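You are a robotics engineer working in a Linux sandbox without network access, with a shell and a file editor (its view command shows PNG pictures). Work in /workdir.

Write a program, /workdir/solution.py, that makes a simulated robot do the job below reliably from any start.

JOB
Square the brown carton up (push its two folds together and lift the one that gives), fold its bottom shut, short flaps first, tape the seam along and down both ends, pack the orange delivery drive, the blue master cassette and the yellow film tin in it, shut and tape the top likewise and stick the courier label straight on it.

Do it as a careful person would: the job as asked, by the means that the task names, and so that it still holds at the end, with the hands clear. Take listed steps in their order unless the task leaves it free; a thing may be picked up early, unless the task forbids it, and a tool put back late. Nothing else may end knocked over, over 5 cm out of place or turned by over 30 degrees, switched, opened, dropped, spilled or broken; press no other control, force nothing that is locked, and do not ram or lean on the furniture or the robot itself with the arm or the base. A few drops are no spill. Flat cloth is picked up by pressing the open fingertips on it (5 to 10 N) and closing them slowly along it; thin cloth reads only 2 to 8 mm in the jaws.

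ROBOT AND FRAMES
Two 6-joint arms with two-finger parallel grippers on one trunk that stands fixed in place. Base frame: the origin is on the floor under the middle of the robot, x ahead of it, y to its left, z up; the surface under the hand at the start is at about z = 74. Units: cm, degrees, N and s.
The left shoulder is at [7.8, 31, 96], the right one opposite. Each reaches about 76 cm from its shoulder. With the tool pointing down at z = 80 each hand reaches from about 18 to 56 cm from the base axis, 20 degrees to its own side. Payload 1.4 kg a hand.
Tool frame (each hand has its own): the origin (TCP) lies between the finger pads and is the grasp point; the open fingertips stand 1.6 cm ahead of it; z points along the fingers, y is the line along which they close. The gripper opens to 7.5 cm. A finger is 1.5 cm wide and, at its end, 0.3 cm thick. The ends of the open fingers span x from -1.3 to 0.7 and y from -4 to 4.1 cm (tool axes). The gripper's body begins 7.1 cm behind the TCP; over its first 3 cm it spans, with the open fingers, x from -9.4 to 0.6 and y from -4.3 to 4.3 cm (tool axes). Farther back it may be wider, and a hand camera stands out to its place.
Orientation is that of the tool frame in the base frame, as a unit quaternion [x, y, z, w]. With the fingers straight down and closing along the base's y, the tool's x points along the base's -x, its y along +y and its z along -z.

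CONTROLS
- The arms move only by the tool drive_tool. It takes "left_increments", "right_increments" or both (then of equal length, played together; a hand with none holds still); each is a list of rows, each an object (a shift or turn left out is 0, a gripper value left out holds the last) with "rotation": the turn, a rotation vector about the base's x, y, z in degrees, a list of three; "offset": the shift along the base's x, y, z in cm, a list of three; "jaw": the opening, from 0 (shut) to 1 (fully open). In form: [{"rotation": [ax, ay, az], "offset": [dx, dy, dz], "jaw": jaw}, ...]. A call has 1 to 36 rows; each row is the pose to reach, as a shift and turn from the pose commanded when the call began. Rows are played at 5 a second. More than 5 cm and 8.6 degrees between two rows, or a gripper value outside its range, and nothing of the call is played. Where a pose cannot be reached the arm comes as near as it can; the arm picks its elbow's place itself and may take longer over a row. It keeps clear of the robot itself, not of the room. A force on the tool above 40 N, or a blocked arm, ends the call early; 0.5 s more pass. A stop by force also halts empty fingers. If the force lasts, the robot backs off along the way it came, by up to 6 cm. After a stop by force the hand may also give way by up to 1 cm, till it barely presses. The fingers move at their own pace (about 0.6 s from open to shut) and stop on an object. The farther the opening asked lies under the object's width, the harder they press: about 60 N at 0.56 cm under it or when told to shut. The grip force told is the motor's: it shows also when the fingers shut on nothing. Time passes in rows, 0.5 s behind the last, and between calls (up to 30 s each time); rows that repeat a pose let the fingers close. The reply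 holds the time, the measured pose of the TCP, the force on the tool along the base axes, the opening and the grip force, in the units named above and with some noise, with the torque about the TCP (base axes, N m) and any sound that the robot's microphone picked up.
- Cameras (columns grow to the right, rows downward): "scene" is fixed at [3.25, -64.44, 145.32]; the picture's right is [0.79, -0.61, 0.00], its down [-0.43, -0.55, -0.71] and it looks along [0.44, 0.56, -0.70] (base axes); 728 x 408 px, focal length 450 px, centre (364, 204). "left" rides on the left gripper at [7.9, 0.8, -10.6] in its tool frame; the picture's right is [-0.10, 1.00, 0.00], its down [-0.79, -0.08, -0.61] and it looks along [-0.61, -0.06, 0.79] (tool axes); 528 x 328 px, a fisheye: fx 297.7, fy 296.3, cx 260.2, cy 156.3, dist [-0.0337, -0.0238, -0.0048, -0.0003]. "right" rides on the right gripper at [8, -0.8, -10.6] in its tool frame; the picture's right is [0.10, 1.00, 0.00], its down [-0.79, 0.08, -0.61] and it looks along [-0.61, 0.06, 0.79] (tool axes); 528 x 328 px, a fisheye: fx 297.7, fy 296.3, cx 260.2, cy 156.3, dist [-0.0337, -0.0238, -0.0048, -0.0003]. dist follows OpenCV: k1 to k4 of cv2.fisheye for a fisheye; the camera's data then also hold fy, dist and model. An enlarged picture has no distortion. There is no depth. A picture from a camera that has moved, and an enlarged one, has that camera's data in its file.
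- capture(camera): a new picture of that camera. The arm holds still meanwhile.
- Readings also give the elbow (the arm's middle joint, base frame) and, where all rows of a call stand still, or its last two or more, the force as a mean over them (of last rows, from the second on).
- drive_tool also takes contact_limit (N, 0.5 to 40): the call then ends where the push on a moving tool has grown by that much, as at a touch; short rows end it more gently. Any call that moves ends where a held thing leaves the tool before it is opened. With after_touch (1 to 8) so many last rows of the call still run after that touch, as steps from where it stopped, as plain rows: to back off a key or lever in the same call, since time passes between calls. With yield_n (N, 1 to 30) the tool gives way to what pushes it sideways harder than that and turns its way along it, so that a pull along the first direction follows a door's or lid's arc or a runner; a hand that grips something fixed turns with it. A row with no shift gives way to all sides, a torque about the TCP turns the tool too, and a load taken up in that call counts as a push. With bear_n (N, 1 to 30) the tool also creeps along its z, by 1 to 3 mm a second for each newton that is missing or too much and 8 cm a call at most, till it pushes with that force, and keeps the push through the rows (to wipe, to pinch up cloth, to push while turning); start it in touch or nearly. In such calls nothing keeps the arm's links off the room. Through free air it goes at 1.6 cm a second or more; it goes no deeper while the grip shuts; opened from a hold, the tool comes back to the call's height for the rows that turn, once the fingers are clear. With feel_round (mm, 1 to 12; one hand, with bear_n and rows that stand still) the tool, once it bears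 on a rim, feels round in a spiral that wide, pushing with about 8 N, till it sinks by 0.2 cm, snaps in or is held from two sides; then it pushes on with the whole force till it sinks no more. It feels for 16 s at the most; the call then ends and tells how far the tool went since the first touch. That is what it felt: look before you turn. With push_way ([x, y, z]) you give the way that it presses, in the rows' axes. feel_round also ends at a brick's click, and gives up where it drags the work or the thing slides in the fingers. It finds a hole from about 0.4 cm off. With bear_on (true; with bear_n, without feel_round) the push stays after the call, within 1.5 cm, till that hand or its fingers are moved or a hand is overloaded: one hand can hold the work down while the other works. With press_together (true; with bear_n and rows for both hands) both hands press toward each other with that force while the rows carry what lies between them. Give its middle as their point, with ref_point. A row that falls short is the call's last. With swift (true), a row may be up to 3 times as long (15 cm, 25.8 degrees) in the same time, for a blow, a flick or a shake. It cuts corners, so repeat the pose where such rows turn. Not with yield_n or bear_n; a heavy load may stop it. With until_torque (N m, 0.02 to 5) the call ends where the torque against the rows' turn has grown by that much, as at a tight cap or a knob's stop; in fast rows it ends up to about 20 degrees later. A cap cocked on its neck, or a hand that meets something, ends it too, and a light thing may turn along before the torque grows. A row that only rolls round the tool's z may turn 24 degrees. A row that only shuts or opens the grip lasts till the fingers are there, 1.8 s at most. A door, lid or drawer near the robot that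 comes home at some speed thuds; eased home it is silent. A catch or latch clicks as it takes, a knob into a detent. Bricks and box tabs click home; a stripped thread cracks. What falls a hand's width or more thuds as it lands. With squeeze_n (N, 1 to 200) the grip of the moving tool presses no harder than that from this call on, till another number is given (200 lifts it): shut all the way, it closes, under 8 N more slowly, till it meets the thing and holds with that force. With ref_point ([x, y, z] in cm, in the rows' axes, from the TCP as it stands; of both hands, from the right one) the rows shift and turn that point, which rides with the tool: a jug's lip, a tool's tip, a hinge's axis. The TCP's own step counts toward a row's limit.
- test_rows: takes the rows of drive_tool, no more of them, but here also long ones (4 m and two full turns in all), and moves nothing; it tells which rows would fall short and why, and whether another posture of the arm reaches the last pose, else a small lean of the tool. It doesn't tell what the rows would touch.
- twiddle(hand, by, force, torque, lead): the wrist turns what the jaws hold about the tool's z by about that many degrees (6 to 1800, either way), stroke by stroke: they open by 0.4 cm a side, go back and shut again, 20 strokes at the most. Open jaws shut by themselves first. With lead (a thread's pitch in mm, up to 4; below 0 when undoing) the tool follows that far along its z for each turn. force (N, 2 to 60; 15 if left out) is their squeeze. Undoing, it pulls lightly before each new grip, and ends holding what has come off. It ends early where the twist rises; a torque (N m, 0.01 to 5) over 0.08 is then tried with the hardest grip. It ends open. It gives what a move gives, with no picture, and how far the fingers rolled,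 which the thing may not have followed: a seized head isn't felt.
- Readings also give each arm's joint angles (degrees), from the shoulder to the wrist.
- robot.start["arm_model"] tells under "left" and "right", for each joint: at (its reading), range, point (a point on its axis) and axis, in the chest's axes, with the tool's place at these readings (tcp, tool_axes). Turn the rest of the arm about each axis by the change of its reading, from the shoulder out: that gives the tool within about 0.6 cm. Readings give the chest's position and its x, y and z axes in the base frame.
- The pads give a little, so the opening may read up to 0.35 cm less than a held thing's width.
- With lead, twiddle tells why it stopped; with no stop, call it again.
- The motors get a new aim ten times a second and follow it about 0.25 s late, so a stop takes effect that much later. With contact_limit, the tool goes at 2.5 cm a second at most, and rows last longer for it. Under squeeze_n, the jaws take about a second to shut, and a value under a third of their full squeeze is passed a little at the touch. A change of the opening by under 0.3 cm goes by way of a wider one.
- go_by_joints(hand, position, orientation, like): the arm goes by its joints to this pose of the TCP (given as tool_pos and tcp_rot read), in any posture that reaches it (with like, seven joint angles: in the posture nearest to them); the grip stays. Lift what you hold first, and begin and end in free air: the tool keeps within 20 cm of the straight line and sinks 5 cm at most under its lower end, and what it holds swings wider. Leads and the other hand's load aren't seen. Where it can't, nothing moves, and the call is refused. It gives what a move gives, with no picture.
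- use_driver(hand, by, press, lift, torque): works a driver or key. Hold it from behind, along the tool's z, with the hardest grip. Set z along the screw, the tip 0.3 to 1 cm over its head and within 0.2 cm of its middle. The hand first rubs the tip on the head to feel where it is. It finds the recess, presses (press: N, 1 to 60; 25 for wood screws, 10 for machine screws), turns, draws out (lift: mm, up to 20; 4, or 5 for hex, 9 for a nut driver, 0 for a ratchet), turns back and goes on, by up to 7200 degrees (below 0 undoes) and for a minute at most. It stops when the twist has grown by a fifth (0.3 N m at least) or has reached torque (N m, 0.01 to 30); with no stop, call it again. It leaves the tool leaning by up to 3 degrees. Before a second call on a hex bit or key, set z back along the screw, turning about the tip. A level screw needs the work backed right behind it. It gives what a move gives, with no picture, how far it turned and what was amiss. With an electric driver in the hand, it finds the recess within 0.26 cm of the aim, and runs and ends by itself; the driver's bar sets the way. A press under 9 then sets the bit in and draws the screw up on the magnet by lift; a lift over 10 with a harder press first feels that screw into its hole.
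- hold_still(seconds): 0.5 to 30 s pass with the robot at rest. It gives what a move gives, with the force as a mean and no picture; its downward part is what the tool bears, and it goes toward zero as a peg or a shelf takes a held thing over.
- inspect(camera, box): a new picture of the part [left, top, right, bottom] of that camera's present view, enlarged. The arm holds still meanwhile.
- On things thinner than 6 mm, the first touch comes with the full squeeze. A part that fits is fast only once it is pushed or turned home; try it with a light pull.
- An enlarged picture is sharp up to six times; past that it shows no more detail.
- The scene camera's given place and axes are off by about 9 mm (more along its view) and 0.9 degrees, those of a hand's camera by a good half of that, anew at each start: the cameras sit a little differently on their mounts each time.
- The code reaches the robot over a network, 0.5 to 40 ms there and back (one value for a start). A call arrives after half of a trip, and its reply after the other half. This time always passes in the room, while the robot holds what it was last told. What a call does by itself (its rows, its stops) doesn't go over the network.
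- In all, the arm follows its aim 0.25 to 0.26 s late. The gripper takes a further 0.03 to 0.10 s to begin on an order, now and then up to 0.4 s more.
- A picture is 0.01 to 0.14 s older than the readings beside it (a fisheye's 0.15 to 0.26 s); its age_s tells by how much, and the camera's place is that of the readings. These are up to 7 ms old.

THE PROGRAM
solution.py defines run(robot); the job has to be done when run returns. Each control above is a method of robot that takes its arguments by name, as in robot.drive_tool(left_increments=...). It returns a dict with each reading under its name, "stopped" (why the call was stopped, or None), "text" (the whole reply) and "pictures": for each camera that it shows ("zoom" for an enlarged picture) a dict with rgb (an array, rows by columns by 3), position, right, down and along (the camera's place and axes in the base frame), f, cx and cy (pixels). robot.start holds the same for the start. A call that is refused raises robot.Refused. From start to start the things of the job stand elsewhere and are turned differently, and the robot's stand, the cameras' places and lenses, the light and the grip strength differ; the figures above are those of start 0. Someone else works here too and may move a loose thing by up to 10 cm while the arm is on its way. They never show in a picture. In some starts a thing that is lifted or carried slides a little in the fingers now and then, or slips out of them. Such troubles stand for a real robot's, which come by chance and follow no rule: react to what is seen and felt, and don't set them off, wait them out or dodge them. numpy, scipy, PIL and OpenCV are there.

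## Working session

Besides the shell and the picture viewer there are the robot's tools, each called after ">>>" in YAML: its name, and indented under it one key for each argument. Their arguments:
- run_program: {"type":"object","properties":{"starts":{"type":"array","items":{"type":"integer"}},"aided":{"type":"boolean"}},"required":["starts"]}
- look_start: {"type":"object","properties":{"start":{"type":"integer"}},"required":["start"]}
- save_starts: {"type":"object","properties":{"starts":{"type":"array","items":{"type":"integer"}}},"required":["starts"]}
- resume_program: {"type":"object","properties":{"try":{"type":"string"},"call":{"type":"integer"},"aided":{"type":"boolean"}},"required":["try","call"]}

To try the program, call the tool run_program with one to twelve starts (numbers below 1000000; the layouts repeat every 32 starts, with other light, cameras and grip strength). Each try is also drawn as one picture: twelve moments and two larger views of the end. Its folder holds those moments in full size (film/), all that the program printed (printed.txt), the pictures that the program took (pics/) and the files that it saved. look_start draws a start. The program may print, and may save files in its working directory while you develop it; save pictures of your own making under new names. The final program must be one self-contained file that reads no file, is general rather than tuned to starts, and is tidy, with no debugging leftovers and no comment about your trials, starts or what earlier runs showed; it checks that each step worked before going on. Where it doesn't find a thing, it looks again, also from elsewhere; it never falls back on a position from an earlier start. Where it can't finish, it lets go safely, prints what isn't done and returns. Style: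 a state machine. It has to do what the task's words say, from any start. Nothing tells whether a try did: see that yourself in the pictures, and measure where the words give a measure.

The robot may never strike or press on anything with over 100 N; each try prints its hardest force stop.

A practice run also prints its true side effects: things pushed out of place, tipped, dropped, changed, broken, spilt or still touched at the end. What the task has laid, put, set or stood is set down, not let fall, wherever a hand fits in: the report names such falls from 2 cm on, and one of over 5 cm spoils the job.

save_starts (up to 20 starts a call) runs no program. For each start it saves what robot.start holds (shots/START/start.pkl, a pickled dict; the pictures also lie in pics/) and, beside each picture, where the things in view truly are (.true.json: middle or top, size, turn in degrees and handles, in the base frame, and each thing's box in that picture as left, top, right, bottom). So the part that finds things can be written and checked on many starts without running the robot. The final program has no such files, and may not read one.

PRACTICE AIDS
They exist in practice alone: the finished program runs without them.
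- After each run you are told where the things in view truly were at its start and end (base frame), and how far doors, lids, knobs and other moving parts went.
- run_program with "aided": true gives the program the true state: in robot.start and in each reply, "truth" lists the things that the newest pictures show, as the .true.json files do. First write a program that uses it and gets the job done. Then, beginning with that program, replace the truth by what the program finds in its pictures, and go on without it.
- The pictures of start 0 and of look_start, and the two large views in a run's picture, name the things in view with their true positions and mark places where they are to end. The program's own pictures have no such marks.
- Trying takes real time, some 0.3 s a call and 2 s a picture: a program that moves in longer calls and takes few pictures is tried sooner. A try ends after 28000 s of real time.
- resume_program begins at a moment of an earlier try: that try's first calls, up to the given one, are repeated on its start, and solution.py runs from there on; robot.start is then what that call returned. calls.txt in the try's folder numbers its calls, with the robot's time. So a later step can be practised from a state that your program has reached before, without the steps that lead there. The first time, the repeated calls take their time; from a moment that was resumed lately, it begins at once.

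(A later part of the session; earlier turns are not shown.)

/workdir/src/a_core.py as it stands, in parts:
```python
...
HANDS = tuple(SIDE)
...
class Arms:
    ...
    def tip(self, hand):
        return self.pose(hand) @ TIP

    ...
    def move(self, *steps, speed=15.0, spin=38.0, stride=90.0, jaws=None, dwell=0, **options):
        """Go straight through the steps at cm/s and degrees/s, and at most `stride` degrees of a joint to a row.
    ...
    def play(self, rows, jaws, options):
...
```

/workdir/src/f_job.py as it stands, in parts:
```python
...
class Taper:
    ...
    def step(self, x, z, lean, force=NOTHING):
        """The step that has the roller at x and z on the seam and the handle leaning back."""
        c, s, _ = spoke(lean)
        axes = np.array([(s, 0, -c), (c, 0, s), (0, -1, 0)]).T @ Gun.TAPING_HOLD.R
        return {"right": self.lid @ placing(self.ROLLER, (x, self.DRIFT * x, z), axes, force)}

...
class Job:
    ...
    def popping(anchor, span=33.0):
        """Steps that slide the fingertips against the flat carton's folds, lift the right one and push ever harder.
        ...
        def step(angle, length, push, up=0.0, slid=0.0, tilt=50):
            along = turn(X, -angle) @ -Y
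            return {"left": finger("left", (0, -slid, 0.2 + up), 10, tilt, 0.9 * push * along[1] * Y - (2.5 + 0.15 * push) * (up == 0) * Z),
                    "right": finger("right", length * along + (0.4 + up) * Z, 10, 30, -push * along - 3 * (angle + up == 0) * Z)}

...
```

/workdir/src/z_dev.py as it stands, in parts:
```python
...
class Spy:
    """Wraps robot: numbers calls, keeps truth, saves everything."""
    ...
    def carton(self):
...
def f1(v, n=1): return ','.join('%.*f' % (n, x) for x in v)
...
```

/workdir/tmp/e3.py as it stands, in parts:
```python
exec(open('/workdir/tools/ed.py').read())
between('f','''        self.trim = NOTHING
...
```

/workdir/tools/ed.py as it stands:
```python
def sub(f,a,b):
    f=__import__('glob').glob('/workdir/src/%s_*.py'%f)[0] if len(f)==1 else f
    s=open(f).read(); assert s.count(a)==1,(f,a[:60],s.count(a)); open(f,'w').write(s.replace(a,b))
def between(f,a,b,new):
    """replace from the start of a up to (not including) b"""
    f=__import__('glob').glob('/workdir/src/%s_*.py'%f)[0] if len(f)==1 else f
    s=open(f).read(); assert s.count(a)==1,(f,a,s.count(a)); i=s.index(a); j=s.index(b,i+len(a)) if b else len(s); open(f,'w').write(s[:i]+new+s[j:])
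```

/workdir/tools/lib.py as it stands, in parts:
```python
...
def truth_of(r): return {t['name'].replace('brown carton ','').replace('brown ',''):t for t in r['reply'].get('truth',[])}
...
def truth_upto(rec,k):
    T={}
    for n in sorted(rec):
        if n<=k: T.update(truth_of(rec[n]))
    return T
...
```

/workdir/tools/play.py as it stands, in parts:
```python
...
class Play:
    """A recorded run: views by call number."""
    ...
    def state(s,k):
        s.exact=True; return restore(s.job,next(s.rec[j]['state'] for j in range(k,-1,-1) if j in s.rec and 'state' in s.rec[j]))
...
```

```bash
cd /workdir && sed -n 384,495p src/f_job.py
```

```text
    def lay_out(self):
        """Slide the flat carton to where both its folds are free."""
        carton = self.carton
        others, outline = self.pilot.solids(carton), slab(np.linspace(-11.5, 11.5, 9), np.linspace(-23, 10, 12), [1])
        for _ in range(4):
            self.eyes.locate(carton)
            begin = carton.frame @ Pose(R=turn(Z, -90))
            if carton.values[3] > carton.AJAR:
                return self.widen if carton.lying else self.spread_flaps
            if (begin.gap(self.flat_place) < (1.8, 7)).all():
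                return self.square_up

            def frames(aside):
                return [begin.shifted(aside).toward(self.flat_place, share) for share in np.linspace(0, 1, 6)]

            def room(aside):
                return min(2.0, *(others.distance(frame @ outline).min() for frame in frames(aside))) - 0.05 * np.abs(aside).sum()

            way = [begin] + frames(max(slab((0, -3), (1, 4, 7), [0]), key=room))
            over, *steps = together(*(self.drawing(carton, hand, [frame @ vec(0, 11 * side - 6.5, 0.8) for frame in way])
                                      for hand, side in SIDE.items()))
            self.pilot.go(over, dict.fromkeys(HANDS, 0))
            self.arms.move(*steps, speed=8)
            carton.values[:3] = *self.flat_place.p[:2], heading(self.flat_place.R[:, 1])
        raise Trouble("the flat carton did not slide to its place")

    # ---- squaring the carton up

    @staticmethod
    def popping(anchor, span=33.0):
        """Steps that slide the fingertips against the flat carton's folds, lift the right one and push ever harder.

        The walls give only to a push right on the creases, whose heights the slanted fingers take from the table.
        """
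        def step(angle, length, push, up=0.0, slid=0.0, tilt=50):
            along = turn(X, -angle) @ -Y
            return {"left": finger("left", (0, -slid, 0.2 + up), 10, tilt, 0.9 * push * along[1] * Y - (2.5 + 0.15 * push) * (up == 0) * Z),
                    "right": finger("right", length * along + (0.4 + up) * Z, 10, 30, -push * along - 3 * (angle + up == 0) * Z)}

        def arc(corners, pushes):
            folds = [20 * X + 13 * spoke(corner) for corner in corners]
            return [step(heading(fold), np.linalg.norm(fold) + span - 33, push) for fold, push in zip(folds, pushes)]

        phases = ([step(0, 36.8, 0, up, tilt=-5) for up in (4, 0)], [step(0, 36.8, push, slid=3.2, tilt=-5) for push in (1, 5)],
                  [step(angle, span, 8) for angle in (0, 2, 7, 12)], [step(12, span, push) for push in range(11, 25, 3)],
                  arc((45, 60, 75, 88, 106), (5, 5, 5.5, 6, 6)), arc((75, 55, 42), (2, 1, 0)) + [step(14, 34, 0, 3)])
        return [within(anchor, *phase) for phase in phases]

    @staticmethod
    def widening(anchor, corner):
        """Steps that come down beside the partly opened carton and push its raised fold on past square; and steps that let go."""
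        def step(angle, push=0.0, gap=0.0, up=0.0):
            c, s, _ = spoke(angle)
            force = min(push / s, 9) * Y
            return {"left": finger("left", (0, gap, 0.1 + up), 10, max(angle - 55, -5), -0.9 * force - 4 * (up == 0) * Z),
                    "right": finger("right", (0, -21 - 13 * c - gap, max(13 * s - 2.6, 0.8) + up), 10, 7 - angle / 6, force)}

        return (within(anchor, step(corner, 0, 3, 6), step(corner, 0, 2.5), step(corner),
                       *(step(angle, 4.5) for angle in np.linspace(corner, 106, 5))),
                within(anchor, step(70, 1), step(52), step(45, 0, 2.5, 6)))

    def pop(self, anchor):
        """Push the folds together and lift the right one, till the creases give."""
        arms = self.arms

        def span():
            return np.linalg.norm(arms.tip("left") - arms.tip("right"))

        def from_here():
            if not 30.0 < span() < 34.5:
                raise Trouble("the flat carton is not between the fingertips")
            return self.popping(Pose((*arms.tip("left")[:2], TABLE), anchor.R), span())[2:]

        (over, down), close, *_ = self.popping(anchor)
        self.pilot.go(over, {"left": 0, "right": next(self.gaps)})
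        arms.move(down, speed=6)
        arms.move(*close, speed=3)
        arms.move(from_here()[0][0])
        lift, harder, arc, back = from_here()
        arms.move(*lift[:2], speed=0.6)
        arms.move(*lift[2:], speed=3)
        for step in harder:
            before = span()
            arms.move(step, speed=4, dwell=2)
            if span() < min(before - 0.7, 31.5):
                arms.move(*arc, speed=6, dwell=2)
                arms.move(*back, speed=6)
                return
        arms.move(*lift[::-1], over, speed=6)
        raise Trouble("the folds did not give")

    def square_up(self):
        self.pop(self.carton.frame @ Pose(11.6 * X, turn(Z, -90)))
        self.check_opened(Carton.AJAR)
        return self.stand_up if self.carton.values[3] > 44 else self.widen

    def widen(self):
        """Take the raised fold on past square, so that the carton springs back no more than it has to."""
        (over, *arc), back = self.widening(self.carton.frame @ Pose(11 * X, turn(Z, -90)), self.carton.values[3])
        self.pilot.go(over, dict.fromkeys(HANDS, 0))
        self.arms.move(*arc, speed=5, dwell=2)
        self.arms.move(*back, speed=6)
        self.check_opened(38)
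        return self.stand_up

    def check_opened(self, least):
        self.carton.values[3] = Carton.SLANTED
        self.eyes.locate(self.carton)
        if self.carton.values[3] < least:
            raise Trouble("the carton did not open")

    @staticmethod
```

```bash
cd /workdir && sed -n 120,326p src/a_core.py
```

```text
def either(hand, at, pitch, tilt, force=NOTHING):
    """A step with the left fingertips at `at`, or for the right hand its mirror image."""
    mirror = vec(1, SIDE[hand], 1)
    return {hand: finger(hand, mirror * at, pitch, tilt, mirror * force)}


# ---------------------------------------------------------------- arms

class ArmModel:
    """Kinematics of one arm in the base frame."""

    USED = [0, 1, 3, 4, 5, 6]
    STIFFNESS = np.radians([8000.0, 8000.0, 8000.0, 1000.0, 1000.0, 1000.0])  # N cm per degree
    SHOULDER, UPPER, FORE, CUFF, WRIST = (2.0, 0.0, 4.09), 26.4, (24.5, 6.0), 7.4, (-4.39, 0.0, -16.62)

    def __init__(self, model, chest):
        self.at = np.array(model["at"], float)[self.USED]
        self.low, self.high = np.array(model["range"], float)[self.USED].T
        self.high[3] -= 6.0  # the wrist meets the forearm before its stop
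        self.points = chest @ np.array(model["point"], float)[self.USED]
        self.axes = np.array([chest.R @ unit(model["axis"][k]) for k in self.USED])
        axes = Rotation.from_matrix(np.array(model["tool_axes"]).T).as_matrix()
        self.tool = chest @ Pose(model["tcp"], axes)
        self.bias = np.zeros(6)  # true joint angles less their readings
        self.seat = Pose()  # takes the arm from where it is said to stand to where it does

    def chain(self, joints):
        """Tool pose, and each joint's point and axis."""
        R, p = self.seat.R, self.seat.p
        points, axes = np.empty((6, 3)), np.empty((6, 3))
        for k, angle in enumerate(np.radians(joints - self.at)):
            points[k], axes[k] = R @ self.points[k] + p, R @ self.axes[k]
            R = R @ cv2.Rodrigues(self.axes[k] * angle)[0]
            p = points[k] - R @ self.points[k]
        return Pose(p, R) @ self.tool, points, axes

    def posture(self, goal):
        """Joint angles for a pose in closed form, whatever the joints' ranges."""
        goal = self.seat.inv() @ goal
        wrist, base = goal @ self.WRIST, self.points[0]
        swing = heading(wrist - base)
        plane = turn(Z, swing)
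        x, _, z = (plane.T @ goal.R).T
        pitch = heading((z[0], -z[2]))
        level = turn(Y, pitch) @ -Z
        roll = heading((level @ x, np.cross(level, x) @ z))
        out, _, up = plane.T @ (wrist - base) - self.SHOULDER - self.CUFF * turn(Y, pitch) @ X
        upper, fore = self.UPPER, math.hypot(*self.FORE)
        bend = math.acos(np.clip((out ** 2 + up ** 2 - upper ** 2 - fore ** 2) / (2 * upper * fore), -1, 0.995))
        lift = heading((up, out)) - heading((upper + fore * math.cos(bend), fore * math.sin(bend)))
        elbow = math.degrees(bend) + heading(self.FORE)
        side, lean = np.sign(self.axes[0, 2]), math.degrees(math.asin(np.clip(z[1], -1, 1)))
        return vec(side * swing, lift, elbow, pitch - lift - elbow + 90, 90 - side * lean, side * roll)

    def solve(self, goal, margin=3.0):
        """Joint angles for a pose, place before turn, and the degrees (1 mm as one) that they miss it by."""
        low, high = self.low + self.bias + margin, self.high + self.bias - margin
        joints = np.clip(self.posture(goal), low, high)
        for _ in range(30):
            pose, points, axes = self.chain(joints)
            spin = cv2.Rodrigues(goal.R @ pose.R.T)[0].ravel()
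            error = np.concatenate([goal.p - pose.p, 3.0 * spin])
            J = np.vstack([np.cross(axes, pose.p - points).T, 3.0 * axes.T])
            push = J.T @ error
            for _ in range(2):
                step = np.degrees(np.linalg.solve(J.T @ J + (0.05 + error @ error) * np.eye(6), push))
                held = ((joints <= low) & (step < 0)) | ((joints >= high) & (step > 0))
                if not held.any():
                    break
                J[:, held], push[held] = 0.0, 0.0
            if np.abs(step).max() < 0.02:
                break
            joints = np.clip(joints + step * min(1.0, 25.0 / np.abs(step).max()), low, high)
        return joints, 10 * np.linalg.norm(error[:3]) + math.degrees(np.linalg.norm(spin))

    def room(self, joints):
        """Degrees left to the nearest joint limit."""
        return min((joints - self.bias - self.low).min(), (self.high + self.bias - joints).min())

    def give(self, joints, point):
        """How far each joint gives way, in degrees for each newton on a tool point."""
        pose, points, axes = self.chain(joints)
        return np.cross(axes, pose @ point - points) / self.STIFFNESS[:, None]


class Arms:
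    """Both arms. A step, {hand: Pose}, tells where the tools are to be; the orders allow for the soft joints."""

    SHORTFALL = r"(left|right) hand out of reach.*?row (\d+).*?short by ([\d.]+) cm and ([\d.]+) degrees"

    def __init__(self, robot):
        self.robot, self.reading = robot, robot.start
        chest = Pose(robot.start["chest position"], np.array(robot.start["chest axes"]).T)
        self.model = {hand: ArmModel(robot.start["arm_model"][hand], chest) for hand in HANDS}
        self.load = {hand: (0.0, NOTHING) for hand in HANDS}  # weight carried, and where in the tool
        self.aim, self.sent, self.heard = {}, {}, []
        self.adrift = {}  # by how many cm the commanded pose is in doubt, after stops and rows that fell short
        for hand in HANDS:
            self.take_as_read(hand)

    def take_as_read(self, hand, adrift=0.0):
        self.aim[hand], self.sent[hand], self.adrift[hand] = self.pose(hand), self.read_pose(hand), adrift

    def anchor(self, hand):
        """Make a hand's commanded pose known again, by ordering outright the pose that it is read at."""
        if self.adrift[hand]:
            position, orientation, joints = (self.reading[hand + name] for name in ("_tool_pos", "_tcp_rot", "_joint angles"))
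            self.take_as_read(hand)
            with contextlib.suppress(self.robot.Refused):
                self.reading = self.robot.go_by_joints(hand=hand, position=position, orientation=orientation, like=joints)

    def read_pose(self, hand):
        return Pose(self.reading[hand + "_tool_pos"], Rotation.from_quat(self.reading[hand + "_tcp_rot"]).as_matrix())

    def rest(self):
        self.reading = self.robot.hold_still(seconds=0.5)

    def joints(self, hand):
        return np.array(self.reading[hand + "_joint angles"], float)[ArmModel.USED] + self.model[hand].bias

    def pose(self, hand):
        return self.model[hand].chain(self.joints(hand))[0]

    def tip(self, hand):
        return self.pose(hand) @ TIP

    def lag(self):
        """How far fingertips are from where they are meant to be."""
        return max(np.linalg.norm(self.tip(hand) - self.aim[hand] @ TIP) for hand in HANDS)

    def width(self, hand):
        return self.reading[hand + "_width"]

    def strained(self, hand, joints, pose):
        """The joint angles to order so that the arm rests at `joints` with its load and the pose's force."""
        model, (weight, centre) = self.model[hand], self.load[hand]
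        pushes = ((pose.force, pose.point), (weight * Z, centre))
        return joints + sum(model.give(joints, point) @ force for force, point in pushes if force.any())

    def order(self, hand, pose):
        model = self.model[hand]
        joints = self.strained(hand, model.solve(pose, 4.0)[0], pose)
        if model.room(joints) < 3.0:
            joints = model.solve(model.chain(joints)[0])[0]
        return model.seat.inv() @ model.chain(joints - model.bias)[0]

    def push(self, hand, point=TIP):
        """The force that a tool point exerts, from how far the joints have given way."""
        model, joints = self.model[hand], self.joints(hand)
        ordered = model.solve(model.seat @ self.sent[hand], -10.0)[0] + model.bias
        return np.linalg.lstsq(model.give(joints, point), ordered - self.strained(hand, joints, Pose()), rcond=None)[0]

    def span(self, hand, first, second):
        """The shift, the turn and the greatest change of a joint between two orders."""
        model = self.model[hand]
        return vec(*first.gap(second), np.abs(model.posture(model.seat @ first) - model.posture(model.seat @ second)).max())

    def move(self, *steps, speed=15.0, spin=38.0, stride=90.0, jaws=None, dwell=0, **options):
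        """Go straight through the steps at cm/s and degrees/s, and at most `stride` degrees of a joint to a row.

        `jaws` gives openings in cm.
        """
        jaws = jaws or {}
        path = [{hand: self.aim[hand] for hand in HANDS if any(hand in step for step in (jaws, *steps))}]
        clock = [0.0]
        for step in steps or [{}]:
            pairs = [(path[-1][hand], pose) for hand, pose in step.items()]
            times = [max(*a.gap(b) / (speed, spin), np.linalg.norm(a.force - b.force) / (3 * speed)) for a, b in pairs]
            clock.append(clock[-1] + max(times + [1e-3]))
            path.append({**path[-1], **step})
        rows = [{hand: self.sent[hand] for hand in path[0]}]
        for moment in np.linspace(0, clock[-1], math.ceil(5 * clock[-1]) + 1)[1:]:
            leg, share = divmod(np.interp(moment, clock, np.arange(len(clock))) - 1e-9, 1)
            before, after, last = path[int(leg)], path[int(leg) + 1], rows[-1]
            row = {hand: self.order(hand, before[hand].toward(after[hand], share)) for hand in last}
            parts = int(np.max([self.span(hand, last[hand], row[hand]) / (4.9, 8.4, stride) for hand in last])) + 1
            rows += [{hand: last[hand].toward(row[hand], (k + 1) / parts) for hand in last} for k in range(parts)]
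        rows = rows[1:] + rows[-1:] * dwell
        for chunk in np.array_split(rows, math.ceil(len(rows) / 36)):
            self.play(chunk, jaws, options)
        self.aim.update(path[-1])

    def play(self, rows, jaws, options):
        call = {}
        for hand in rows[0]:
            begin = self.sent[hand]
            jaw = {"jaw": float(jaws[hand] / OPENING)} if hand in jaws else {}
            call[hand + "_increments"] = [{"offset": (row[hand].p - begin.p).tolist(),
                                           "rotation": to_rotvec(row[hand].R @ begin.R.T).tolist(), **jaw} for row in rows]
        self.reading = self.robot.drive_tool(**call, **options)
        self.heard.append(str(self.reading.get("heard") or ""))
        if self.reading["stopped"]:
            for hand in HANDS:
                self.take_as_read(hand, 1.0)
            raise Trouble(self.reading["stopped"])
        played = len(rows)
        for hand, row, length, angle in re.findall(self.SHORTFALL, self.reading["text"]):
            played = min(played, int(row))
            self.adrift[hand] += 0.1 + float(length) + float(angle) / 8
        self.sent.update(rows[played - 1])
        if max(self.adrift.values()) > 4.0:
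            for hand in rows[0]:
                self.anchor(hand)
                self.aim[hand] = self.pose(hand)
            raise Trouble("a pose was out of reach")
        if played < len(rows):
            self.play(rows[played:], jaws, options)
```

```bash
cd /workdir && cat > /tmp/t1.py <<'E'
exec(open('/workdir/tools/play.py').read())
import sys
def tr(run,st,a,b):
    P=Play(run,st); P.state(a); P.T={}
    for k in range(a,b+1):
        r=P.rec.get(k)
        if not r or r['name']!='drive_tool': continue
        P.A.reading=r['reply']; P.n=k; P.T=truth_upto(P.rec,k); P.fresh=set(truth_of(r)); y=r['reply']
        print('#%d n%d'%(k,max(len(r['args'].get(h+'_increments',[])) for h in HANDS)),*['%s %s F%s w%.2f'%(h[0],f1(P.A.tip(h)-74*Z),f1(y[h+'_force'],0),y[h+'_width']) for h in HANDS],'g%.0f'%y['right_grip_force'],Spy.carton(P),y.get('heard') or '', 'STOP' if y['stopped'] else '')
if __name__=='__main__':
  tr('085',148,132,136); tr('085',148,165,169); tr('085',148,198,212); print(); tr('085',134,125,129)
E
python3 /tmp/t1.py; grep -n "gaps" src/f_job.py; grep -n "def finger" -A14 src/a_core.py; grep -n "lay_out\|square_up" runs/085_start{134,147,159}/log.txt | cut -c1-200
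```

```text
146:        self.gaps = itertools.cycle((0.7, 0.5, 1.0))  # openings that bring the right hand's upper fingertip up to the crease
458:        self.pilot.go(over, {"left": 0, "right": next(self.gaps)})
786:        """Look for gaps in the tape, along the seam and down both ends, and feel whether it holds the flaps down."""
104:def finger(hand, at, pitch=0.0, tilt=0.0, force=NOTHING, yaw=0.0, roll=0.0):
105-    """The pose with the fingertips at `at`: pitched to point ahead, and tilted out to the hand's own side."""
106-    axes = turn(Z, yaw) @ turn(Y, -pitch) @ turn(X, -SIDE[hand] * tilt) @ turn(Z, -SIDE[hand] * roll) @ DOWN
107-    return placing(TIP, at, axes, force)
108-
109-
110-def within(frame, *steps):
111-    """Steps, {hand: Pose}, that are given in a frame, in the base frame."""
112-    return [{hand: frame @ pose for hand, pose in step.items()} for step in steps]
113-
114-
115-def together(left, right):
116-    """Steps for both hands, from the steps of each."""
117-    return [{**a, **b} for a, b in zip(left, right)]
118-
runs/085_start134/log.txt:6:#118 t132 == lay_out R[-7.7,17.7,-15.6] F-0,3,-1 w7.5|  box 44.8,-8.3,74.6 y1 r0 p90 th2
runs/085_start134/log.txt:8:!! #128 square_up: stopped in row 3 (right hand): the force on the tool passed its limit at 40 N (the readings are from after the stop); the commanded pose is now the measu
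runs/085_start134/log.txt:10:#167 t191 == lay_out  box 44.4,-8.5,75.0 y-0 r0 p90 th6
runs/085_start134/log.txt:11:#184 t222 == square_up R[-9.1,19.5,-11.8] F-0,1,-0 w7.5|  box 44.7,-8.9,77.0 y1 r0 p90 th24
runs/085_start147/log.txt:6:#123 t140 == lay_out R[-6.6,18.0,-16.0] F0,1,-0 w7.5|  box 44.9,-11.0,74.6 y1 r0 p90 th2
runs/085_start147/log.txt:7:!! #147 square_up: the carton did not open
runs/085_start147/log.txt:9:#177 t210 == lay_out R[-6.8,18.0,-15.6] F0,1,-0 w7.5|  box 44.7,-11.1,74.6 y-1 r0 p90 th2
runs/085_start147/log.txt:10:#196 t245 == square_up L[13.0,17.4,-11.6] F0,-1,0 w7.5| R[-8.2,14.0,-16.0] F-0,1,-0 w7.5|  box 44.1,-10.3,79.4 y-2 r-0 p90 th51
runs/085_start159/log.txt:6:#108 t118 == lay_out  box 42.4,-9.2,74.6 y-7 r0 p90 th2
runs/085_start159/log.txt:7:!! #132 square_up: the carton did not open
runs/085_start159/log.txt:9:#162 t188 == lay_out  box 42.6,-9.7,74.6 y0 r0 p90 th2
runs/085_start159/log.txt:10:#181 t222 == square_up L[12.8,17.4,-11.3] F0,-0,0 w7.5| R[-8.0,17.4,-12.9] F-0,-0,0 w7.5|  box 41.7,-9.2,79.3 y-3 r-0 p90 th49Traceback (most recent call last):
  File "/tmp/t1.py", line 11, in <module>
    tr('085',148,132,136); tr('085',148,165,169); tr('085',148,198,212); print(); tr('085',134,125,129)
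    ~~^^^^^^^^^^^^^^^^^^^
  File "/tmp/t1.py", line 4, in tr
    P=Play(run,st); P.state(a); P.T={}
  File "<string>", line 5, in __init__
  File "<string>", line 10, in load_rec
  File "<string>", line 9, in rundir
TypeError: %d format: a real number is required, not str
```

```bash
cd /workdir && sed -i "s/'085'/85/g" /tmp/t1.py && python3 /tmp/t1.py; sed -n 8,16p runs/085_start134/log.txt | cut -c1-200
```

```text
#133 n6 l 46.1,8.1,4.1 F-1,0,1 w0.00 r 28.9,-17.8,18.8 F1,0,1 w7.48 g0 box 44.6,-10.0,74.6 y-4 r0 p90 th2  
#134 n6 l 46.1,8.2,4.1 F-1,1,1 w0.00 r 43.7,-28.7,4.7 F-4,2,2 w0.66 g0 box 44.6,-10.0,74.6 y-4 r0 p90 th2  
#135 n4 l 45.9,8.2,0.0 F1,-0,-0 w0.00 r 43.5,-28.9,0.6 F0,1,-0 w0.66 g0 box 44.6,-10.0,74.6 y-4 r0 p90 th2  STOP
#136 n1 l 45.8,8.2,0.0 F1,1,0 w0.00 r 43.5,-28.3,1.0 F-0,1,2 w2.15 g0 box 44.6,-10.0,74.6 y-4 r0 p90 th2  
#166 n6 l 46.1,8.0,4.2 F4,-2,-1 w0.00 r 29.5,-17.7,19.1 F0,-0,-1 w7.50 g0 box 44.6,-10.0,74.6 y-4 r0 p90 th2  
#167 n6 l 46.2,8.1,4.2 F-2,0,0 w0.00 r 43.7,-28.5,4.6 F-1,-0,1 w0.49 g0 box 44.6,-10.0,74.6 y-4 r0 p90 th2  
#168 n4 l 45.7,8.1,0.0 F1,0,1 w0.00 r 43.5,-28.7,0.6 F-1,0,-0 w0.49 g0 box 44.6,-10.0,74.6 y-4 r0 p90 th2  STOP
#169 n1 l 45.7,8.2,0.0 F-0,-0,-1 w0.00 r 43.5,-28.2,0.9 F1,-0,2 w1.99 g0 box 44.6,-10.0,74.6 y-4 r0 p90 th2  
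#199 n6 l 46.2,8.1,4.1 F-1,-0,-1 w0.00 r 29.5,-17.6,19.0 F-2,-0,-1 w7.49 g0 box 44.6,-10.0,74.6 y-4 r0 p90 th2  
#200 n6 l 46.2,8.0,4.1 F0,1,-0 w0.00 r 43.7,-28.5,4.5 F-3,1,0 w1.04 g0 box 44.6,-10.0,74.6 y-4 r0 p90 th2  
#201 n4 l 45.7,8.0,-0.1 F-0,-1,5 w0.00 r 43.5,-28.7,0.6 F2,-2,8 w1.02 g0 box 44.6,-10.0,74.6 y-4 r0 p90 th2  
#202 n8 l 45.6,5.7,0.0 F-2,6,2 w0.00 r 43.5,-28.0,0.7 F3,-5,4 w1.02 g0 box 44.7,-11.0,74.6 y-4 r0 p90 th2  
#203 n8 l 45.6,5.9,0.1 F-2,6,5 w0.00 r 43.4,-27.7,0.7 F0,-7,3 w0.99 g0 box 44.7,-10.8,74.6 y-3 r0 p90 th2  
#204 n13 l 45.7,5.8,0.1 F1,7,4 w0.00 r 43.2,-27.6,1.4 F-2,-7,-0 w0.98 g0 box 44.6,-10.8,74.9 y-4 r-1 p90 th2  
#205 n10 l 45.7,5.9,0.1 F0,6,3 w0.00 r 43.1,-26.9,7.0 F-1,-8,0 w0.99 g0 box 44.5,-10.4,77.7 y-4 r-11 p91 th2  
#206 n4 l 45.6,5.8,0.1 F0,10,4 w0.00 r 43.1,-26.7,7.2 F-1,-10,2 w0.97 g0 box 44.6,-10.4,77.8 y-4 r-10 p91 th5  
#207 n4 l 45.5,5.7,0.2 F3,12,4 w0.00 r 43.1,-24.8,8.2 F-1,-10,5 w0.99 g0 box 44.6,-9.4,78.4 y-4 r0 p90 th38  
#208 n4 l 45.5,5.7,0.1 F1,14,5 w0.00 r 43.2,-23.4,9.6 F-2,-11,8 w1.01 g0 box 44.6,-8.7,79.2 y-4 r0 p90 th48  
#209 n17 l 45.7,5.9,0.1 F2,3,3 w0.00 r 43.6,-10.0,13.1 F-1,-2,1 w1.03 g0 box 44.9,-2.0,80.9 y-6 r-0 p90 th112  
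#210 n16 l 45.7,6.0,2.6 F3,1,-1 w0.00 r 43.4,-27.0,11.4 F-1,-0,-2 w1.04 g0 box 44.2,-8.5,79.5 y-4 r-0 p90 th52  
#211 n9 l 36.4,1.0,18.5 F-3,4,-2 w7.47 r 43.4,-26.9,11.4 F-1,0,0 w1.04 g0 box 44.2,-8.5,79.5 y-4 r-0 p90 th52  
#212 n5 l 36.5,1.0,18.6 F-2,1,0 w7.47 r 28.3,-17.2,19.7 F3,1,1 w7.50 g0 box 44.2,-8.5,79.5 y-4 r-0 p90 th52  

#125 n10 l 44.2,7.0,0.1 F-0,6,4 w0.00 r 42.4,-24.7,7.2 F-0,-7,0 w0.65 g0 box 44.7,-8.9,77.7 y0 r-11 p91 th2  
#126 n4 l 44.2,7.0,0.2 F-0,9,5 w0.00 r 42.5,-24.6,7.4 F1,-11,2 w0.62 g0 box 44.8,-8.9,77.8 y0 r-11 p91 th2  
#127 n4 l 44.2,6.8,0.3 F0,11,4 w0.00 r 42.3,-24.2,7.6 F0,-12,2 w0.62 g0 box 44.7,-8.8,77.9 y0 r-7 p90 th14  
#128 n4 l 44.2,7.1,0.2 F0,1,-1 w0.00 r 42.5,-23.8,7.6 F-1,-0,0 w0.70 g0 box 44.8,-9.3,75.5 y1 r0 p90 th10  STOP
#129 n1 l 44.3,7.1,0.2 F-0,0,1 w0.00 r 42.3,-23.3,7.9 F1,-0,0 w2.19 g0 box 44.8,-9.3,75.5 y0 r0 p90 th10  
!! #128 square_up: stopped in row 3 (right hand): the force on the tool passed its limit at 40 N (the readings are from after the stop); the commanded pose is now the measured one
#128 t151    L[16.8,-1.2,-0.4] F-0,-0,0 w0.0| R[-14.8,5.8,-0.6] F-0,0,-0 w0.7|  box 44.8,-9.3,75.5 y1 r0 p90 th10
#167 t191 == lay_out  box 44.4,-8.5,75.0 y-0 r0 p90 th6
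#184 t222 == square_up R[-9.1,19.5,-11.8] F-0,1,-0 w7.5|  box 44.7,-8.9,77.0 y1 r0 p90 th24
#195 t244 == widen L[10.1,16.6,-12.0] F-0,1,-0 w7.5| R[-13.5,16.8,-11.6] F0,1,-0 w7.5|  box 45.0,-5.6,79.8 y0 r0 p90 th57 top 1/0/0/0
#208 t271 == stand_up L[12.6,12.4,8.2] F0,0,1 w7.5| R[-9.8,13.3,8.4] F0,-1,-1 w7.5|  box 42.8,-2.0,85.4 y2 r-0 p180 th83 bot 32/36/0/-1 top 1/0/6/0
#208 t271 == true_up L[12.6,12.4,8.2] F0,0,1 w7.5| R[-9.8,13.3,8.4] F0,-1,-1 w7.5|  box 42.8,-2.0,85.4 y2 r-0 p180 th83 bot 32/36/0/-1 top 1/0/6/0
#222 t297 == short_flaps L[12.2,13.1,8.2] F0,-0,1 w7.5| R[-10.7,14.0,8.2] F-0,-0,0 w7.5|  box 42.8,-2.0,85.4 y0 r-0 p180 th87 bot 104/105/-1/-1 top 1/0/6/0
#244 t337 == long_flaps L[-5.4,0.9,-0.2] F1,-0,-22 w3.6| R[-0.4,-9.5,5.8] F-0,-1,1 w0.0|  box 44.9,-5.2,85.4 y64 r-0 p180 th87 bot 90/90/90/90 top 1/0/8/-1/workdir/src/z_dev.py:135: DeprecationWarning: Pickle, copy, and deepcopy support will be removed from itertools in Python 3.14.
  d = pickle.loads(saved); names = {t.name: t for t in all_things(job)}
```

```bash
cd /workdir && python3 - <<'E'
exec(open('tools/ed.py').read())
sub('f','for up in (4, 0)], [step(0, 36.8, push','for up in (4, 1, 0)], [step(0, 36.8, push')
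sub('f','''        (over, down), close, *_ = self.popping(anchor)''','''        (over, near, down), close, *_ = self.popping(anchor)''')
sub('f','''        arms.move(down, speed=6)
        arms.move(*close, speed=3)''','''        arms.move(near, speed=6)
        arms.move(down, speed=1.2)
        arms.move(*close, speed=3)''')
E
grep -n "popping" src/f_job.py; sed -n 1,383p src/f_job.py
```

```text
273:            return [step for phase in self.popping(Pose(spot + 11.6 * Y)) + self.clasping(Pose(spot)) for step in phase[:7]]
413:    def popping(anchor, span=33.0):
455:            return self.popping(Pose((*arms.tip("left")[:2], TABLE), anchor.R), span())[2:]
457:        (over, near, down), close, *_ = self.popping(anchor)
# ---------------------------------------------------------------- the job

class Taper:
    """Guides the gun's roller over the carton. In the lid's frame x runs along the seam, away from the robot."""

    END = 11.6  # x of the roller's axis when it touches an end wall
    PUSH = 7.0
    DRIFT = 0.04  # the laden wrist lets the roller drift left by that much for each cm that it comes nearer
    ROLLER = Gun.TAPING_HOLD.inv() @ Gun.ROLLER

    def __init__(self, arms, lid):
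        self.arms, self.lid, self.trim = arms, lid, NOTHING
        self.low = -5.1 if lid.p[2] > TABLE + 13 else -4.1  # the top's tape ends where the bottom's does

    def step(self, x, z, lean, force=NOTHING):
        """The step that has the roller at x and z on the seam and the handle leaning back."""
        c, s, _ = spoke(lean)
        axes = np.array([(s, 0, -c), (c, 0, s), (0, -1, 0)]).T @ Gun.TAPING_HOLD.R
        return {"right": self.lid @ placing(self.ROLLER, (x, self.DRIFT * x, z), axes, force)}

    def far_steps(self):
        end = self.END
        return [self.step(10, 5.5, 20), self.step(8.5, 2.8, 8), self.step(end + 2.9, 2.2, 18), self.step(end + 2.9, self.low, 5),
                self.step(end, -1, 5, -self.PUSH * X)]

    def near_steps(self):
        end, push = -self.END, self.PUSH * X
        return [self.step(-9, 1.3, 50, -6 * Z), self.step(end - 1.6, -1, 56), self.step(end, -1, 56, push),
                self.step(end, self.low, 56, push), self.step(end - 4.5, -4, 33)]

    def steadying(self, x=1, yaw=0, tilt=35):
        """Steps that press the left fingertips on the lid, out of the other arm's way."""
        return within(self.lid, *({"left": finger("left", (x, y, z), 25, tilt, -press * Z, yaw)}
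                                  for y, z, press in ((5, 4, 0), (3, 0.4, 0), (3, 0.4, 21))))

    def roller(self):
        return self.lid.inv() @ (self.arms.pose("right") @ self.ROLLER)

    def sight(self, bare, view):
        """Allow for how far off the seam the roller shows in the left hand's view; `bare` is that view without the gun."""
        ys, (x, y, z) = np.arange(-70, 71) / 10, self.roller()

        def across(view, image, xs, zs):
            return view.sample(self.lid @ slab(xs, zs, ys).reshape(-1, len(ys), 3)[..., (0, 2, 1)], image.astype(np.float32))

        light = np.log(across(bare, bare.light * bare.seen, range(-1, 4), [0]).mean(0) + 0.01)
        dip = (np.minimum(np.roll(light, 4), np.roll(light, -4)) - light) * (np.abs(ys) < 2.5)
        changed = ramp(np.abs(np.log((view.smooth + 9) / (bare.smooth + 9))).max(-1), 0.2, 0.4)
        tape = ramp(view.strength, 0.3, 0.5) * (1 + changed) - 1
        band = across(view, tape * view.seen, [x - 1.2], z - np.linspace(0.4, 1.8, 6)).mean(0)
        match = np.convolve(band, np.ones(49) / 49, "same")
        if match.max() < 0.3:
            raise Trouble("the tape gun's roller does not show over the seam")
        seam, trust = (ys[dip.argmax()], min(match.max() / 0.65, 1) ** 2) if dip.max() > 0.06 else (0.0, 0.5)
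        self.lid = self.lid @ Pose(max(trust, 0.5) * (seam + y - ys[match > match.max() - 0.01].mean()) * Y)

    def roll(self, x, z, lean, push=NOTHING, slack=0.7):
        """Take the roller to a place, trimming the force on the axes that it is free on; tells if tape was heard to unwind."""
        arms, free, calls = self.arms, push == 0, len(self.arms.heard)
        limit = vec(3.0, 1.0 if push.any() else 2.0, 3.0)
        for _ in range(4):
            arms.move(self.step(x, z, lean, push + self.trim * free), speed=5, spin=25)
            miss = ((x, self.DRIFT * x, z) - self.roller()) * free
            give = arms.model["right"].give(arms.joints("right"), self.ROLLER) @ self.lid.R
            compliance = np.radians(give.T @ (give * ArmModel.STIFFNESS[:, None]))
            self.trim = np.clip((self.trim + np.linalg.solve(compliance, miss)) * free, -limit, limit)
            if np.abs(miss[::2] if push.any() else miss).max() < slack:
                break
        if np.abs(miss[::2]).max() > 4.5:
            raise Trouble("the tape gun is held up")
        return "rip" in " ".join(arms.heard[calls:])

    def up_far_end(self):
        """Tells whether the tape was heard to take."""
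        end = self.END
        self.arms.move(self.far_steps()[2], speed=8)
        self.roll(end + 2.4, self.low, 5, slack=0.4)
        self.roll(end, self.low, 5, -1.5 * X, 0.45)
        self.lid = self.lid @ Pose(np.clip(self.roller()[0] - end, -1.5, 1.5) * X)
        unwound = [self.roll(end, z, 5, -self.PUSH * X) for z in np.linspace(self.low, -2.2, 4)]
        unwound += [any(self.roll(end, z, 5, -self.PUSH * X) for z in (-1.3, -0.9, -0.5))]
        self.roll(end, -0.4, 5, -2.5 * X)
        self.roll(end, 0.2, 5, -1.2 * X)
        self.roll(end - 1.0, 1.9, 7)
        self.roll(9.2, 1.9, 7, slack=0.5)
        self.roll(9.2, 1.4, 8, -3 * Z)
        return sum(unwound) > 1

    def begin_seam(self):
        """Roll toward the left hand, as far as it takes for the tape to hold the flaps."""
        unwound = [self.roll(x, 1.5, 9, -self.PUSH * Z) for x in (9.0, 7.7, 6.3)]
        unwound += [any(self.roll(x, 1.5, 10, -self.PUSH * Z) for x in (5.0, 4.3, 3.7))]
        if not any(unwound):
            raise Trouble("the tape did not take on the flaps")

    def finish_seam(self):
        for x in np.linspace(3.4, -9.2, 8):
            lean = np.interp(x, (-9, -5, 1, 9), (50, 34, 18, 8))
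            self.roll(x, 1.5, lean, -self.PUSH * Z)
            if abs(self.roller()[1] - self.DRIFT * x) > 0.8:  # the roller has strayed, and cannot slip back while it presses
                self.roll(x, 1.7, lean)
                self.roll(x, 1.5, lean, -self.PUSH * Z)

    def down_near_end(self):
        """The gun's cheek catches on the wall's edge, so the roller hops over it. Then the gun tips till its blade cuts."""
        arms, end, push = self.arms, -self.END, self.PUSH * X
        self.roll(-10, 1.8, 54, -Z, 1.5)
        self.roll(end - 1.4, 1.3, 56, slack=1.0)
        unwound, wall = [], end
        for z in (-0.8, -1.2, *np.linspace(-2.6, -5.6, 6)):
            if z > -2 and any(unwound):
                continue
            if z > -3 or self.roller()[2] > z + 1.7:
                self.trim, out = NOTHING, wall - (1.2 if z > -3 else 1.6)
                self.roll(out, self.roller()[2], 56, slack=3.0)
                self.roll(out, z, 56, slack=0.5)
                unwound += [self.roll(end, z, 56, 0.3 * push, 2.0)]
                wall = np.clip(self.roller()[0], end - 1.5, wall)
            unwound += [self.roll(end, z, 56, push, 2.0 if z > -2 else 1.0)]
            if self.roller()[2] < (self.low + 0.2 if sum(unwound) > 2 else -4.9):
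                break
        for lean in (48, 42, 37, 32):
            calls = len(arms.heard)
            self.roll(end, self.low + 0.5, lean, 4 * X, 3.0)
            if " ".join(arms.heard[calls:]).strip().endswith("snap"):
                break
        arms.move(self.near_steps()[-1], speed=6)


class Job:
    """The state machine. Each state does one step, checks it, and returns the state to go on with."""

    def __init__(self, robot):
        self.arms = Arms(robot)
        self.carton, self.gun, self.feeder = Carton(), Gun(), Feeder()
        self.items = [Item("delivery drive", "orange", (9.1, 5.5, 2.0), (6.4, 3.7), 3.6),
                      Item("film tin", "yellow", (5.5, 5.5, 2.1), (3.9, 2.8), -5.6),
                      Item("master cassette", "blue", (7.5, 5.2, 1.7), (6.0, 3.6), 0.5, layer=2.1)]
        self.pilot = Pilot(self.arms, [self.carton, self.gun, self.feeder, *self.items])
        self.eyes = Eyes(self.arms, self.pilot)
        self.unpacked = list(self.items)
        self.gun_home = self.flat_place = self.tape_place = self.pack_place = None
        self.held = {}  # for a hand: what it holds, and the pose in which it took it
        self.label_tilt = self.label_skew = 0.0
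        self.far_end_heard, self.mended = False, collections.Counter()
        self.gaps = itertools.cycle((0.7, 0.5, 1.0))  # openings that bring the right hand's upper fingertip up to the crease
        self.nips = itertools.cycle((-3.9, -3.4, -4.4))  # places along the label at which to pinch it

    def run(self):
        again = {self.square_up: self.lay_out, self.widen: self.lay_out, self.stand_up: self.lay_out,
                 self.short_flaps: self.spread_flaps, self.long_flaps: self.spread_flaps, self.take_gun: self.long_flaps,
                 self.tape: self.long_flaps, self.lay_gun_down: self.check_tape, self.check_tape: self.long_flaps,
                 self.pack: self.look_inside, self.stick_label: self.check_label}
        state, troubles = self.survey, collections.Counter()
        while state:
            try:
                state = state()
            except (Trouble, self.arms.robot.Refused) as trouble:
                print(f"{state.__name__}: {trouble}")
                troubles[state] += 1
                if not self.recover() or troubles[state] > 5:
                    print(f"Not done: {state.__name__} and the steps after it.")
                    return
                state = again.get(state, state)

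    def recover(self):
        """Put down what the hands hold, take them away and look at the carton; tells whether that went well."""
        arms, pilot = self.arms, self.pilot
        for _ in range(3):
            try:
                for hand in HANDS[::-1]:
                    pose, empty = arms.pose(hand), not len(pilot.cargo[hand])
                    arms.move({hand: pose}, jaws={hand: min(arms.width(hand) + 1.5, OPENING)} if empty else {})
                    rise, highest = (3.5, 25) if empty else (8.0, 41)
                    for _ in range(6):
                        if arms.pose(hand).p[2] < np.clip(pose.p[2] + rise, TABLE + 19, TABLE + highest):
                            joints = pilot.bent(hand, arms.pose(hand).shifted(3 * Z - pose.R[:, 2]))
                            arms.move({hand: arms.model[hand].chain(joints)[0]}, speed=8)
                for hand in list(self.held):
                    self.put_back(hand)
                pilot.park()
                if not self.carton.taped:
                    self.carton.long = min(self.carton.long, Carton.SPRUNG)
                if self.gun_home:
                    self.eyes.locate(self.carton)
                return True
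            except (Trouble, arms.robot.Refused) as trouble:
                print(f"recover: {trouble}")
        return False

    def grip(self, hand, thing, width, balls, squeeze=200):
        """Shut the fingers on a thing; `balls` fill it, in the tool frame."""
        self.arms.move(jaws={hand: 0}, squeeze_n=squeeze)
        if abs(self.arms.width(hand) - width) > 0.7:
            raise Trouble(f"the {thing.name} is not in the fingers")
        self.held[hand], self.pilot.cargo[hand] = (thing, self.arms.aim[hand]), np.array(balls)
        self.pilot.things.remove(thing)

    def let_go(self, hand, wider):
        self.arms.load[hand], self.pilot.cargo[hand] = (0.0, NOTHING), np.empty((0, 4))
        self.arms.move({hand: self.arms.aim[hand]})
        self.arms.move(jaws={hand: min(self.arms.width(hand) + wider, OPENING)}, squeeze_n=200)
        self.pilot.things.append(self.held.pop(hand)[0])

    def leave(self, hand):
        """Let go of a thing on the table and lift the hand off it."""
        self.let_go(hand, 2.8)
        self.arms.move({hand: self.arms.aim[hand].shifted(7 * Z)})

    def put_back(self, hand):
        """Lay what a hand holds where it was taken, unless it has slipped out."""
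        _, hold = self.held[hand]
        if self.arms.width(hand) > 1:
            self.pilot.park(OTHER[hand])
            self.pilot.go({hand: hold.shifted(7 * Z)})
            self.arms.move({hand: hold}, speed=6)
        self.leave(hand)

    def come_to(self, thing, hand, plan, opening):
        """Go to the first of the steps that plan() gives and look again from there; returns the steps planned anew."""
        for _ in range(4):
            self.pilot.go(plan()[0], {hand: opening})
            before, grazing = thing.frame.p, self.arms.aim[hand].R[2, 2] > -0.75
            if grazing or not self.eyes.measure(thing, self.eyes.look([hand])):
                self.eyes.locate(thing, [hand])
            if np.linalg.norm(thing.frame.p - before) < 1.5:
                steps = plan()
                self.pilot.go(steps[0], {hand: opening})
                return steps
        raise Trouble(f"the {thing.name} does not stay in its place")

    # ---- looking round and making room

    def survey(self):
        self.eyes.survey(self.carton, [self.gun, self.feeder, *self.items])
        self.eyes.locate(self.gun, ["right"])
        for thing in (self.feeder, *self.items):
            self.eyes.locate(thing, ["left"])
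        self.gun_home = self.gun.frame
        return self.turn_gun

    def turn_gun(self):
        """Slide the gun out of the carton's way, and round to where the wrist can take it for taping."""
        x, y, own = self.gun.values
        away = min(y, max(self.eyes.side + 6.5, -47.5))

        def plan(yaw, nearer, aside):
            return within(level(x - nearer, aside, yaw), {"right": Gun.TAPING_HOLD}, {"right": Gun.TAPING_HOLD.shifted(7 * Z)})

        if y > away + 2.5 or self.pilot.choose(plan, yaw=[own], nearer=[0], aside=[y])[1] < 0:
            choice, _ = self.pilot.choose(plan, yaw=range(30, 75, 10), nearer=(0, 2, 4, 6, 8), aside=[away])
            self.slide_gun(level(x - choice["nearer"], choice["aside"], choice["yaw"]))
        return self.plan

    def plan(self):
        """Pick the places where the carton is squared up, taped and packed."""
        front, pilot = self.eyes.front, self.pilot
        fixed = Solids(self.feeder.parts() + self.gun.parts())

        def spots(x, y, outline):
            grid = [vec(x + dx, y + dy, TABLE) for dx in (0, 2, -2, -4, 4) for dy in range(-10, 15, 2)]
            return sorted(grid, key=lambda p: 2 * abs(p[0] - x) + abs(p[1] - y) - 9 * min(0, fixed.distance(p + outline).min()))[:9]

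        def taping(spot, yaw):
            tapers = [Taper(self.arms, level(*spot[:2], yaw, height)) for height in (16.4, 10.1)]
            return [step for taper in tapers for step in
                    taper.far_steps() + [{**taper.steadying()[-1], **step} for step in taper.near_steps()]]

        def packing(spot, yaw):
            return [step for item in self.items for step in self.lowering(item, level(*spot[:2], yaw))]

        def squaring(spot):
            return [step for phase in self.popping(Pose(spot + 11.6 * Y)) + self.clasping(Pose(spot)) for step in phase[:7]]

        choice, _ = pilot.choose(taping, spot=spots(np.clip(front + 10, 44, 48), -3, drum(0, 0, 14.5, [3])), yaw=(-28, -33, -23))
        self.tape_place = level(*choice["spot"][:2], choice["yaw"])
        choice, _ = pilot.choose(packing, spot=spots(np.clip(front + 9, 38, 47), max(3, front - 26), drum(0, 0, 13, [3])), yaw=(60, 50, 70))
        self.pack_place = level(*choice["spot"][:2], choice["yaw"])
        x, y = self.tape_place.p[:2]
        outline = slab(range(-12, 15, 2), range(-26, 13, 2), [3])
        self.flat_place = Pose(pilot.choose(squaring, fixed, spot=spots(x, y + 2, outline))[0]["spot"])
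        return self.clear

    def clear(self):
        """Slide the things to pack out of the carton's way, to where the left hand reaches them well."""
        needed = [self.flat_place @ slab((-12, 12), (-24, 11), (0, 9)), self.flat_place @ slab((-2, 10), (10, 23), (0, 9)),
                  self.tape_place @ drum(0, 0, 14.5, (0, 9)), self.pack_place @ drum(0, 0, 17, (0, 9))]

        def lanes(order):
            """The cost of sliding the things, the first of them last; and the room that each has to leave to those after it."""
            total, rooms = 0.0, [needed]
            for count, item in enumerate(order):
                cost, way = self.slide_way(item, rooms[-1], order[:count])
                ends = [point + drum(0, 0, item.radius + 0.5, (0, 9))[::2] for point in way]
                total, rooms = total + cost, rooms + [rooms[-1] + [np.vstack(ends[:2]), np.vstack(ends[1:])]]
            return total, list(zip(order, rooms))

        _, slides = min(map(lanes, itertools.permutations(self.items)), key=lambda option: option[0])
        for item, room in reversed(slides):
            self.make_handy(item, room)
        return self.lay_out

    def make_handy(self, item, needed):
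        for tries in range(6):
            _, way = self.slide_way(item, needed, [other for other in self.unpacked if other is not item])
            if np.linalg.norm(way[-1] - way[0]) < 2.0 + tries:
                return
            self.drag(item, way)
            self.eyes.locate(item, ["left"])
        raise Trouble(f"the {item.name} could not be slid within reach")

    def slide_way(self, item, needed, others):
        """A way with one turn to a handy place outside the needed room, clear of what else lies on the table; and its cost."""
        begin, needed, feeder = item.frame.p, Solids(needed), Solids(self.feeder.parts())
        neighbours, carton = Solids([other.parts()[0] for other in others]), Solids(self.carton.parts())

        def crowding(points):
            return [item.radius + 1 - feeder.distance(points + Z), item.radius + 1 - neighbours.distance(points + Z),
                    max(item.radius, 4) + 1.5 - self.eyes.bare_table(points),
                    max(29, self.eyes.front + item.radius - 1) - points[..., 0]]

        def faults(points, spare):
            lacks = crowding(points) + [item.radius - needed.distance(points + Z), self.pilot.reach("left", points) - 46]
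            return 8 * (np.maximum(np.add(lacks, spare), 0) ** 2).sum(0)

        if faults(begin, 0.0) == 0:
            return 0.0, [begin] * 3
        grid = slab(range(22, 75), range(-20, 48), [TABLE])
        goal = grid[np.argmin(faults(grid, 1.5) + np.linalg.norm(grid - begin, axis=1))]
        turns, costs = grid[::3], 10 + faults(goal, 1.5)
        for end in (begin, goal):
            points = end + np.linspace(0, 1, 12)[:, None, None] * (turns - end)
            lacks = np.maximum(crowding(points) + [item.radius - carton.distance(points + 0.5 * Z)], 0)
            costs = costs + np.linalg.norm(turns - end, axis=1) * (1 + np.tensordot((3, 1, 1, 1, 1), lacks ** 2, 1).mean(0))
        return costs.min(), [begin, turns[costs.argmin()], goal]

    def drawing(self, thing, hand, points):
        """Steps that press a fingertip on a thing at the first point and draw it through the others."""
        pilot = self.pilot

        def plan(pitch, roll, yaw):
            def at(point, force=NOTHING):
                lean = np.interp(pilot.reach(hand, point), (25, 45, 56, 62), (8, 22, 25, 35)) + pitch
                return {hand: finger(hand, point, lean, 0, force, pilot.outward(hand, point) + yaw, roll)}

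            pulls = [at(b, 3 * unit(b - a + 1e-6) - 5 * Z) for a, b in zip(points, points[1:])]
            return [at(points[0] + 3.5 * Z), at(points[0], -5 * Z), *pulls, at(points[-1]), at(points[-1] + 4 * Z)]

        return pilot.steps(plan, pilot.solids(thing), pitch=(0, -8, 5, -16), roll=(0, -25, 25), yaw=(0, 20, -20))

    def drag(self, item, way):
        """Draw a thing over the table with a fingertip on its middle, or, from far off, between the fingers."""
        arms, pilot = self.arms, self.pilot
        way = np.vstack([np.linspace(a, b, 8)[:-1] for a, b in zip(way, way[1:])] + way[-1:])
        hand = "right" if pilot.reach("left", way[0]) > max(pilot.reach("right", way[0]), 62) else "left"
        askew = 0 if item.round else wrap(item.values[2] - pilot.outward(hand, way[0]), 180)
        pinch = pilot.reach(hand, way[0]) > 63 and abs(askew) < 50
        if pinch or hand == "right":
            way = way[:np.argmax(pilot.reach("left", way) < 58) + 1]

        def plan():
            points = way + np.outer(np.linspace(1, 0, len(way)), item.frame.p - way[0])

            def pinching(pitch, share):
                yaw = pilot.outward(hand, points[0]) + share * askew
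                grip = 1.6 * Z + (3.8 - item.length / 2) * spoke(yaw)
                return [{hand: finger(hand, point + grip, pitch, yaw=yaw)} for point in (points[0] + 4 * Z, *points, points[-1] + 5 * Z)]

            if pinch:
                return pilot.steps(pinching, pilot.solids(item), pitch=(42, 46, 50, 53), share=(1.0, 0.7))
            return self.drawing(item, hand, points + (item.height - 0.1) * Z)

        pilot.park(OTHER[hand])
        _, touch, *pulls, away = self.come_to(item, hand, plan, OPENING * pinch)
        if np.linalg.norm(item.frame.p - way[0]) > 3:
            return
        arms.move(touch, speed=5)
        arms.move(jaws={hand: 0})
        arms.move(*pulls, speed=5 if pinch else 9)
        arms.move(jaws={hand: OPENING * pinch})
        arms.move(away)
        item.values[:2] = way[-1, :2]
```

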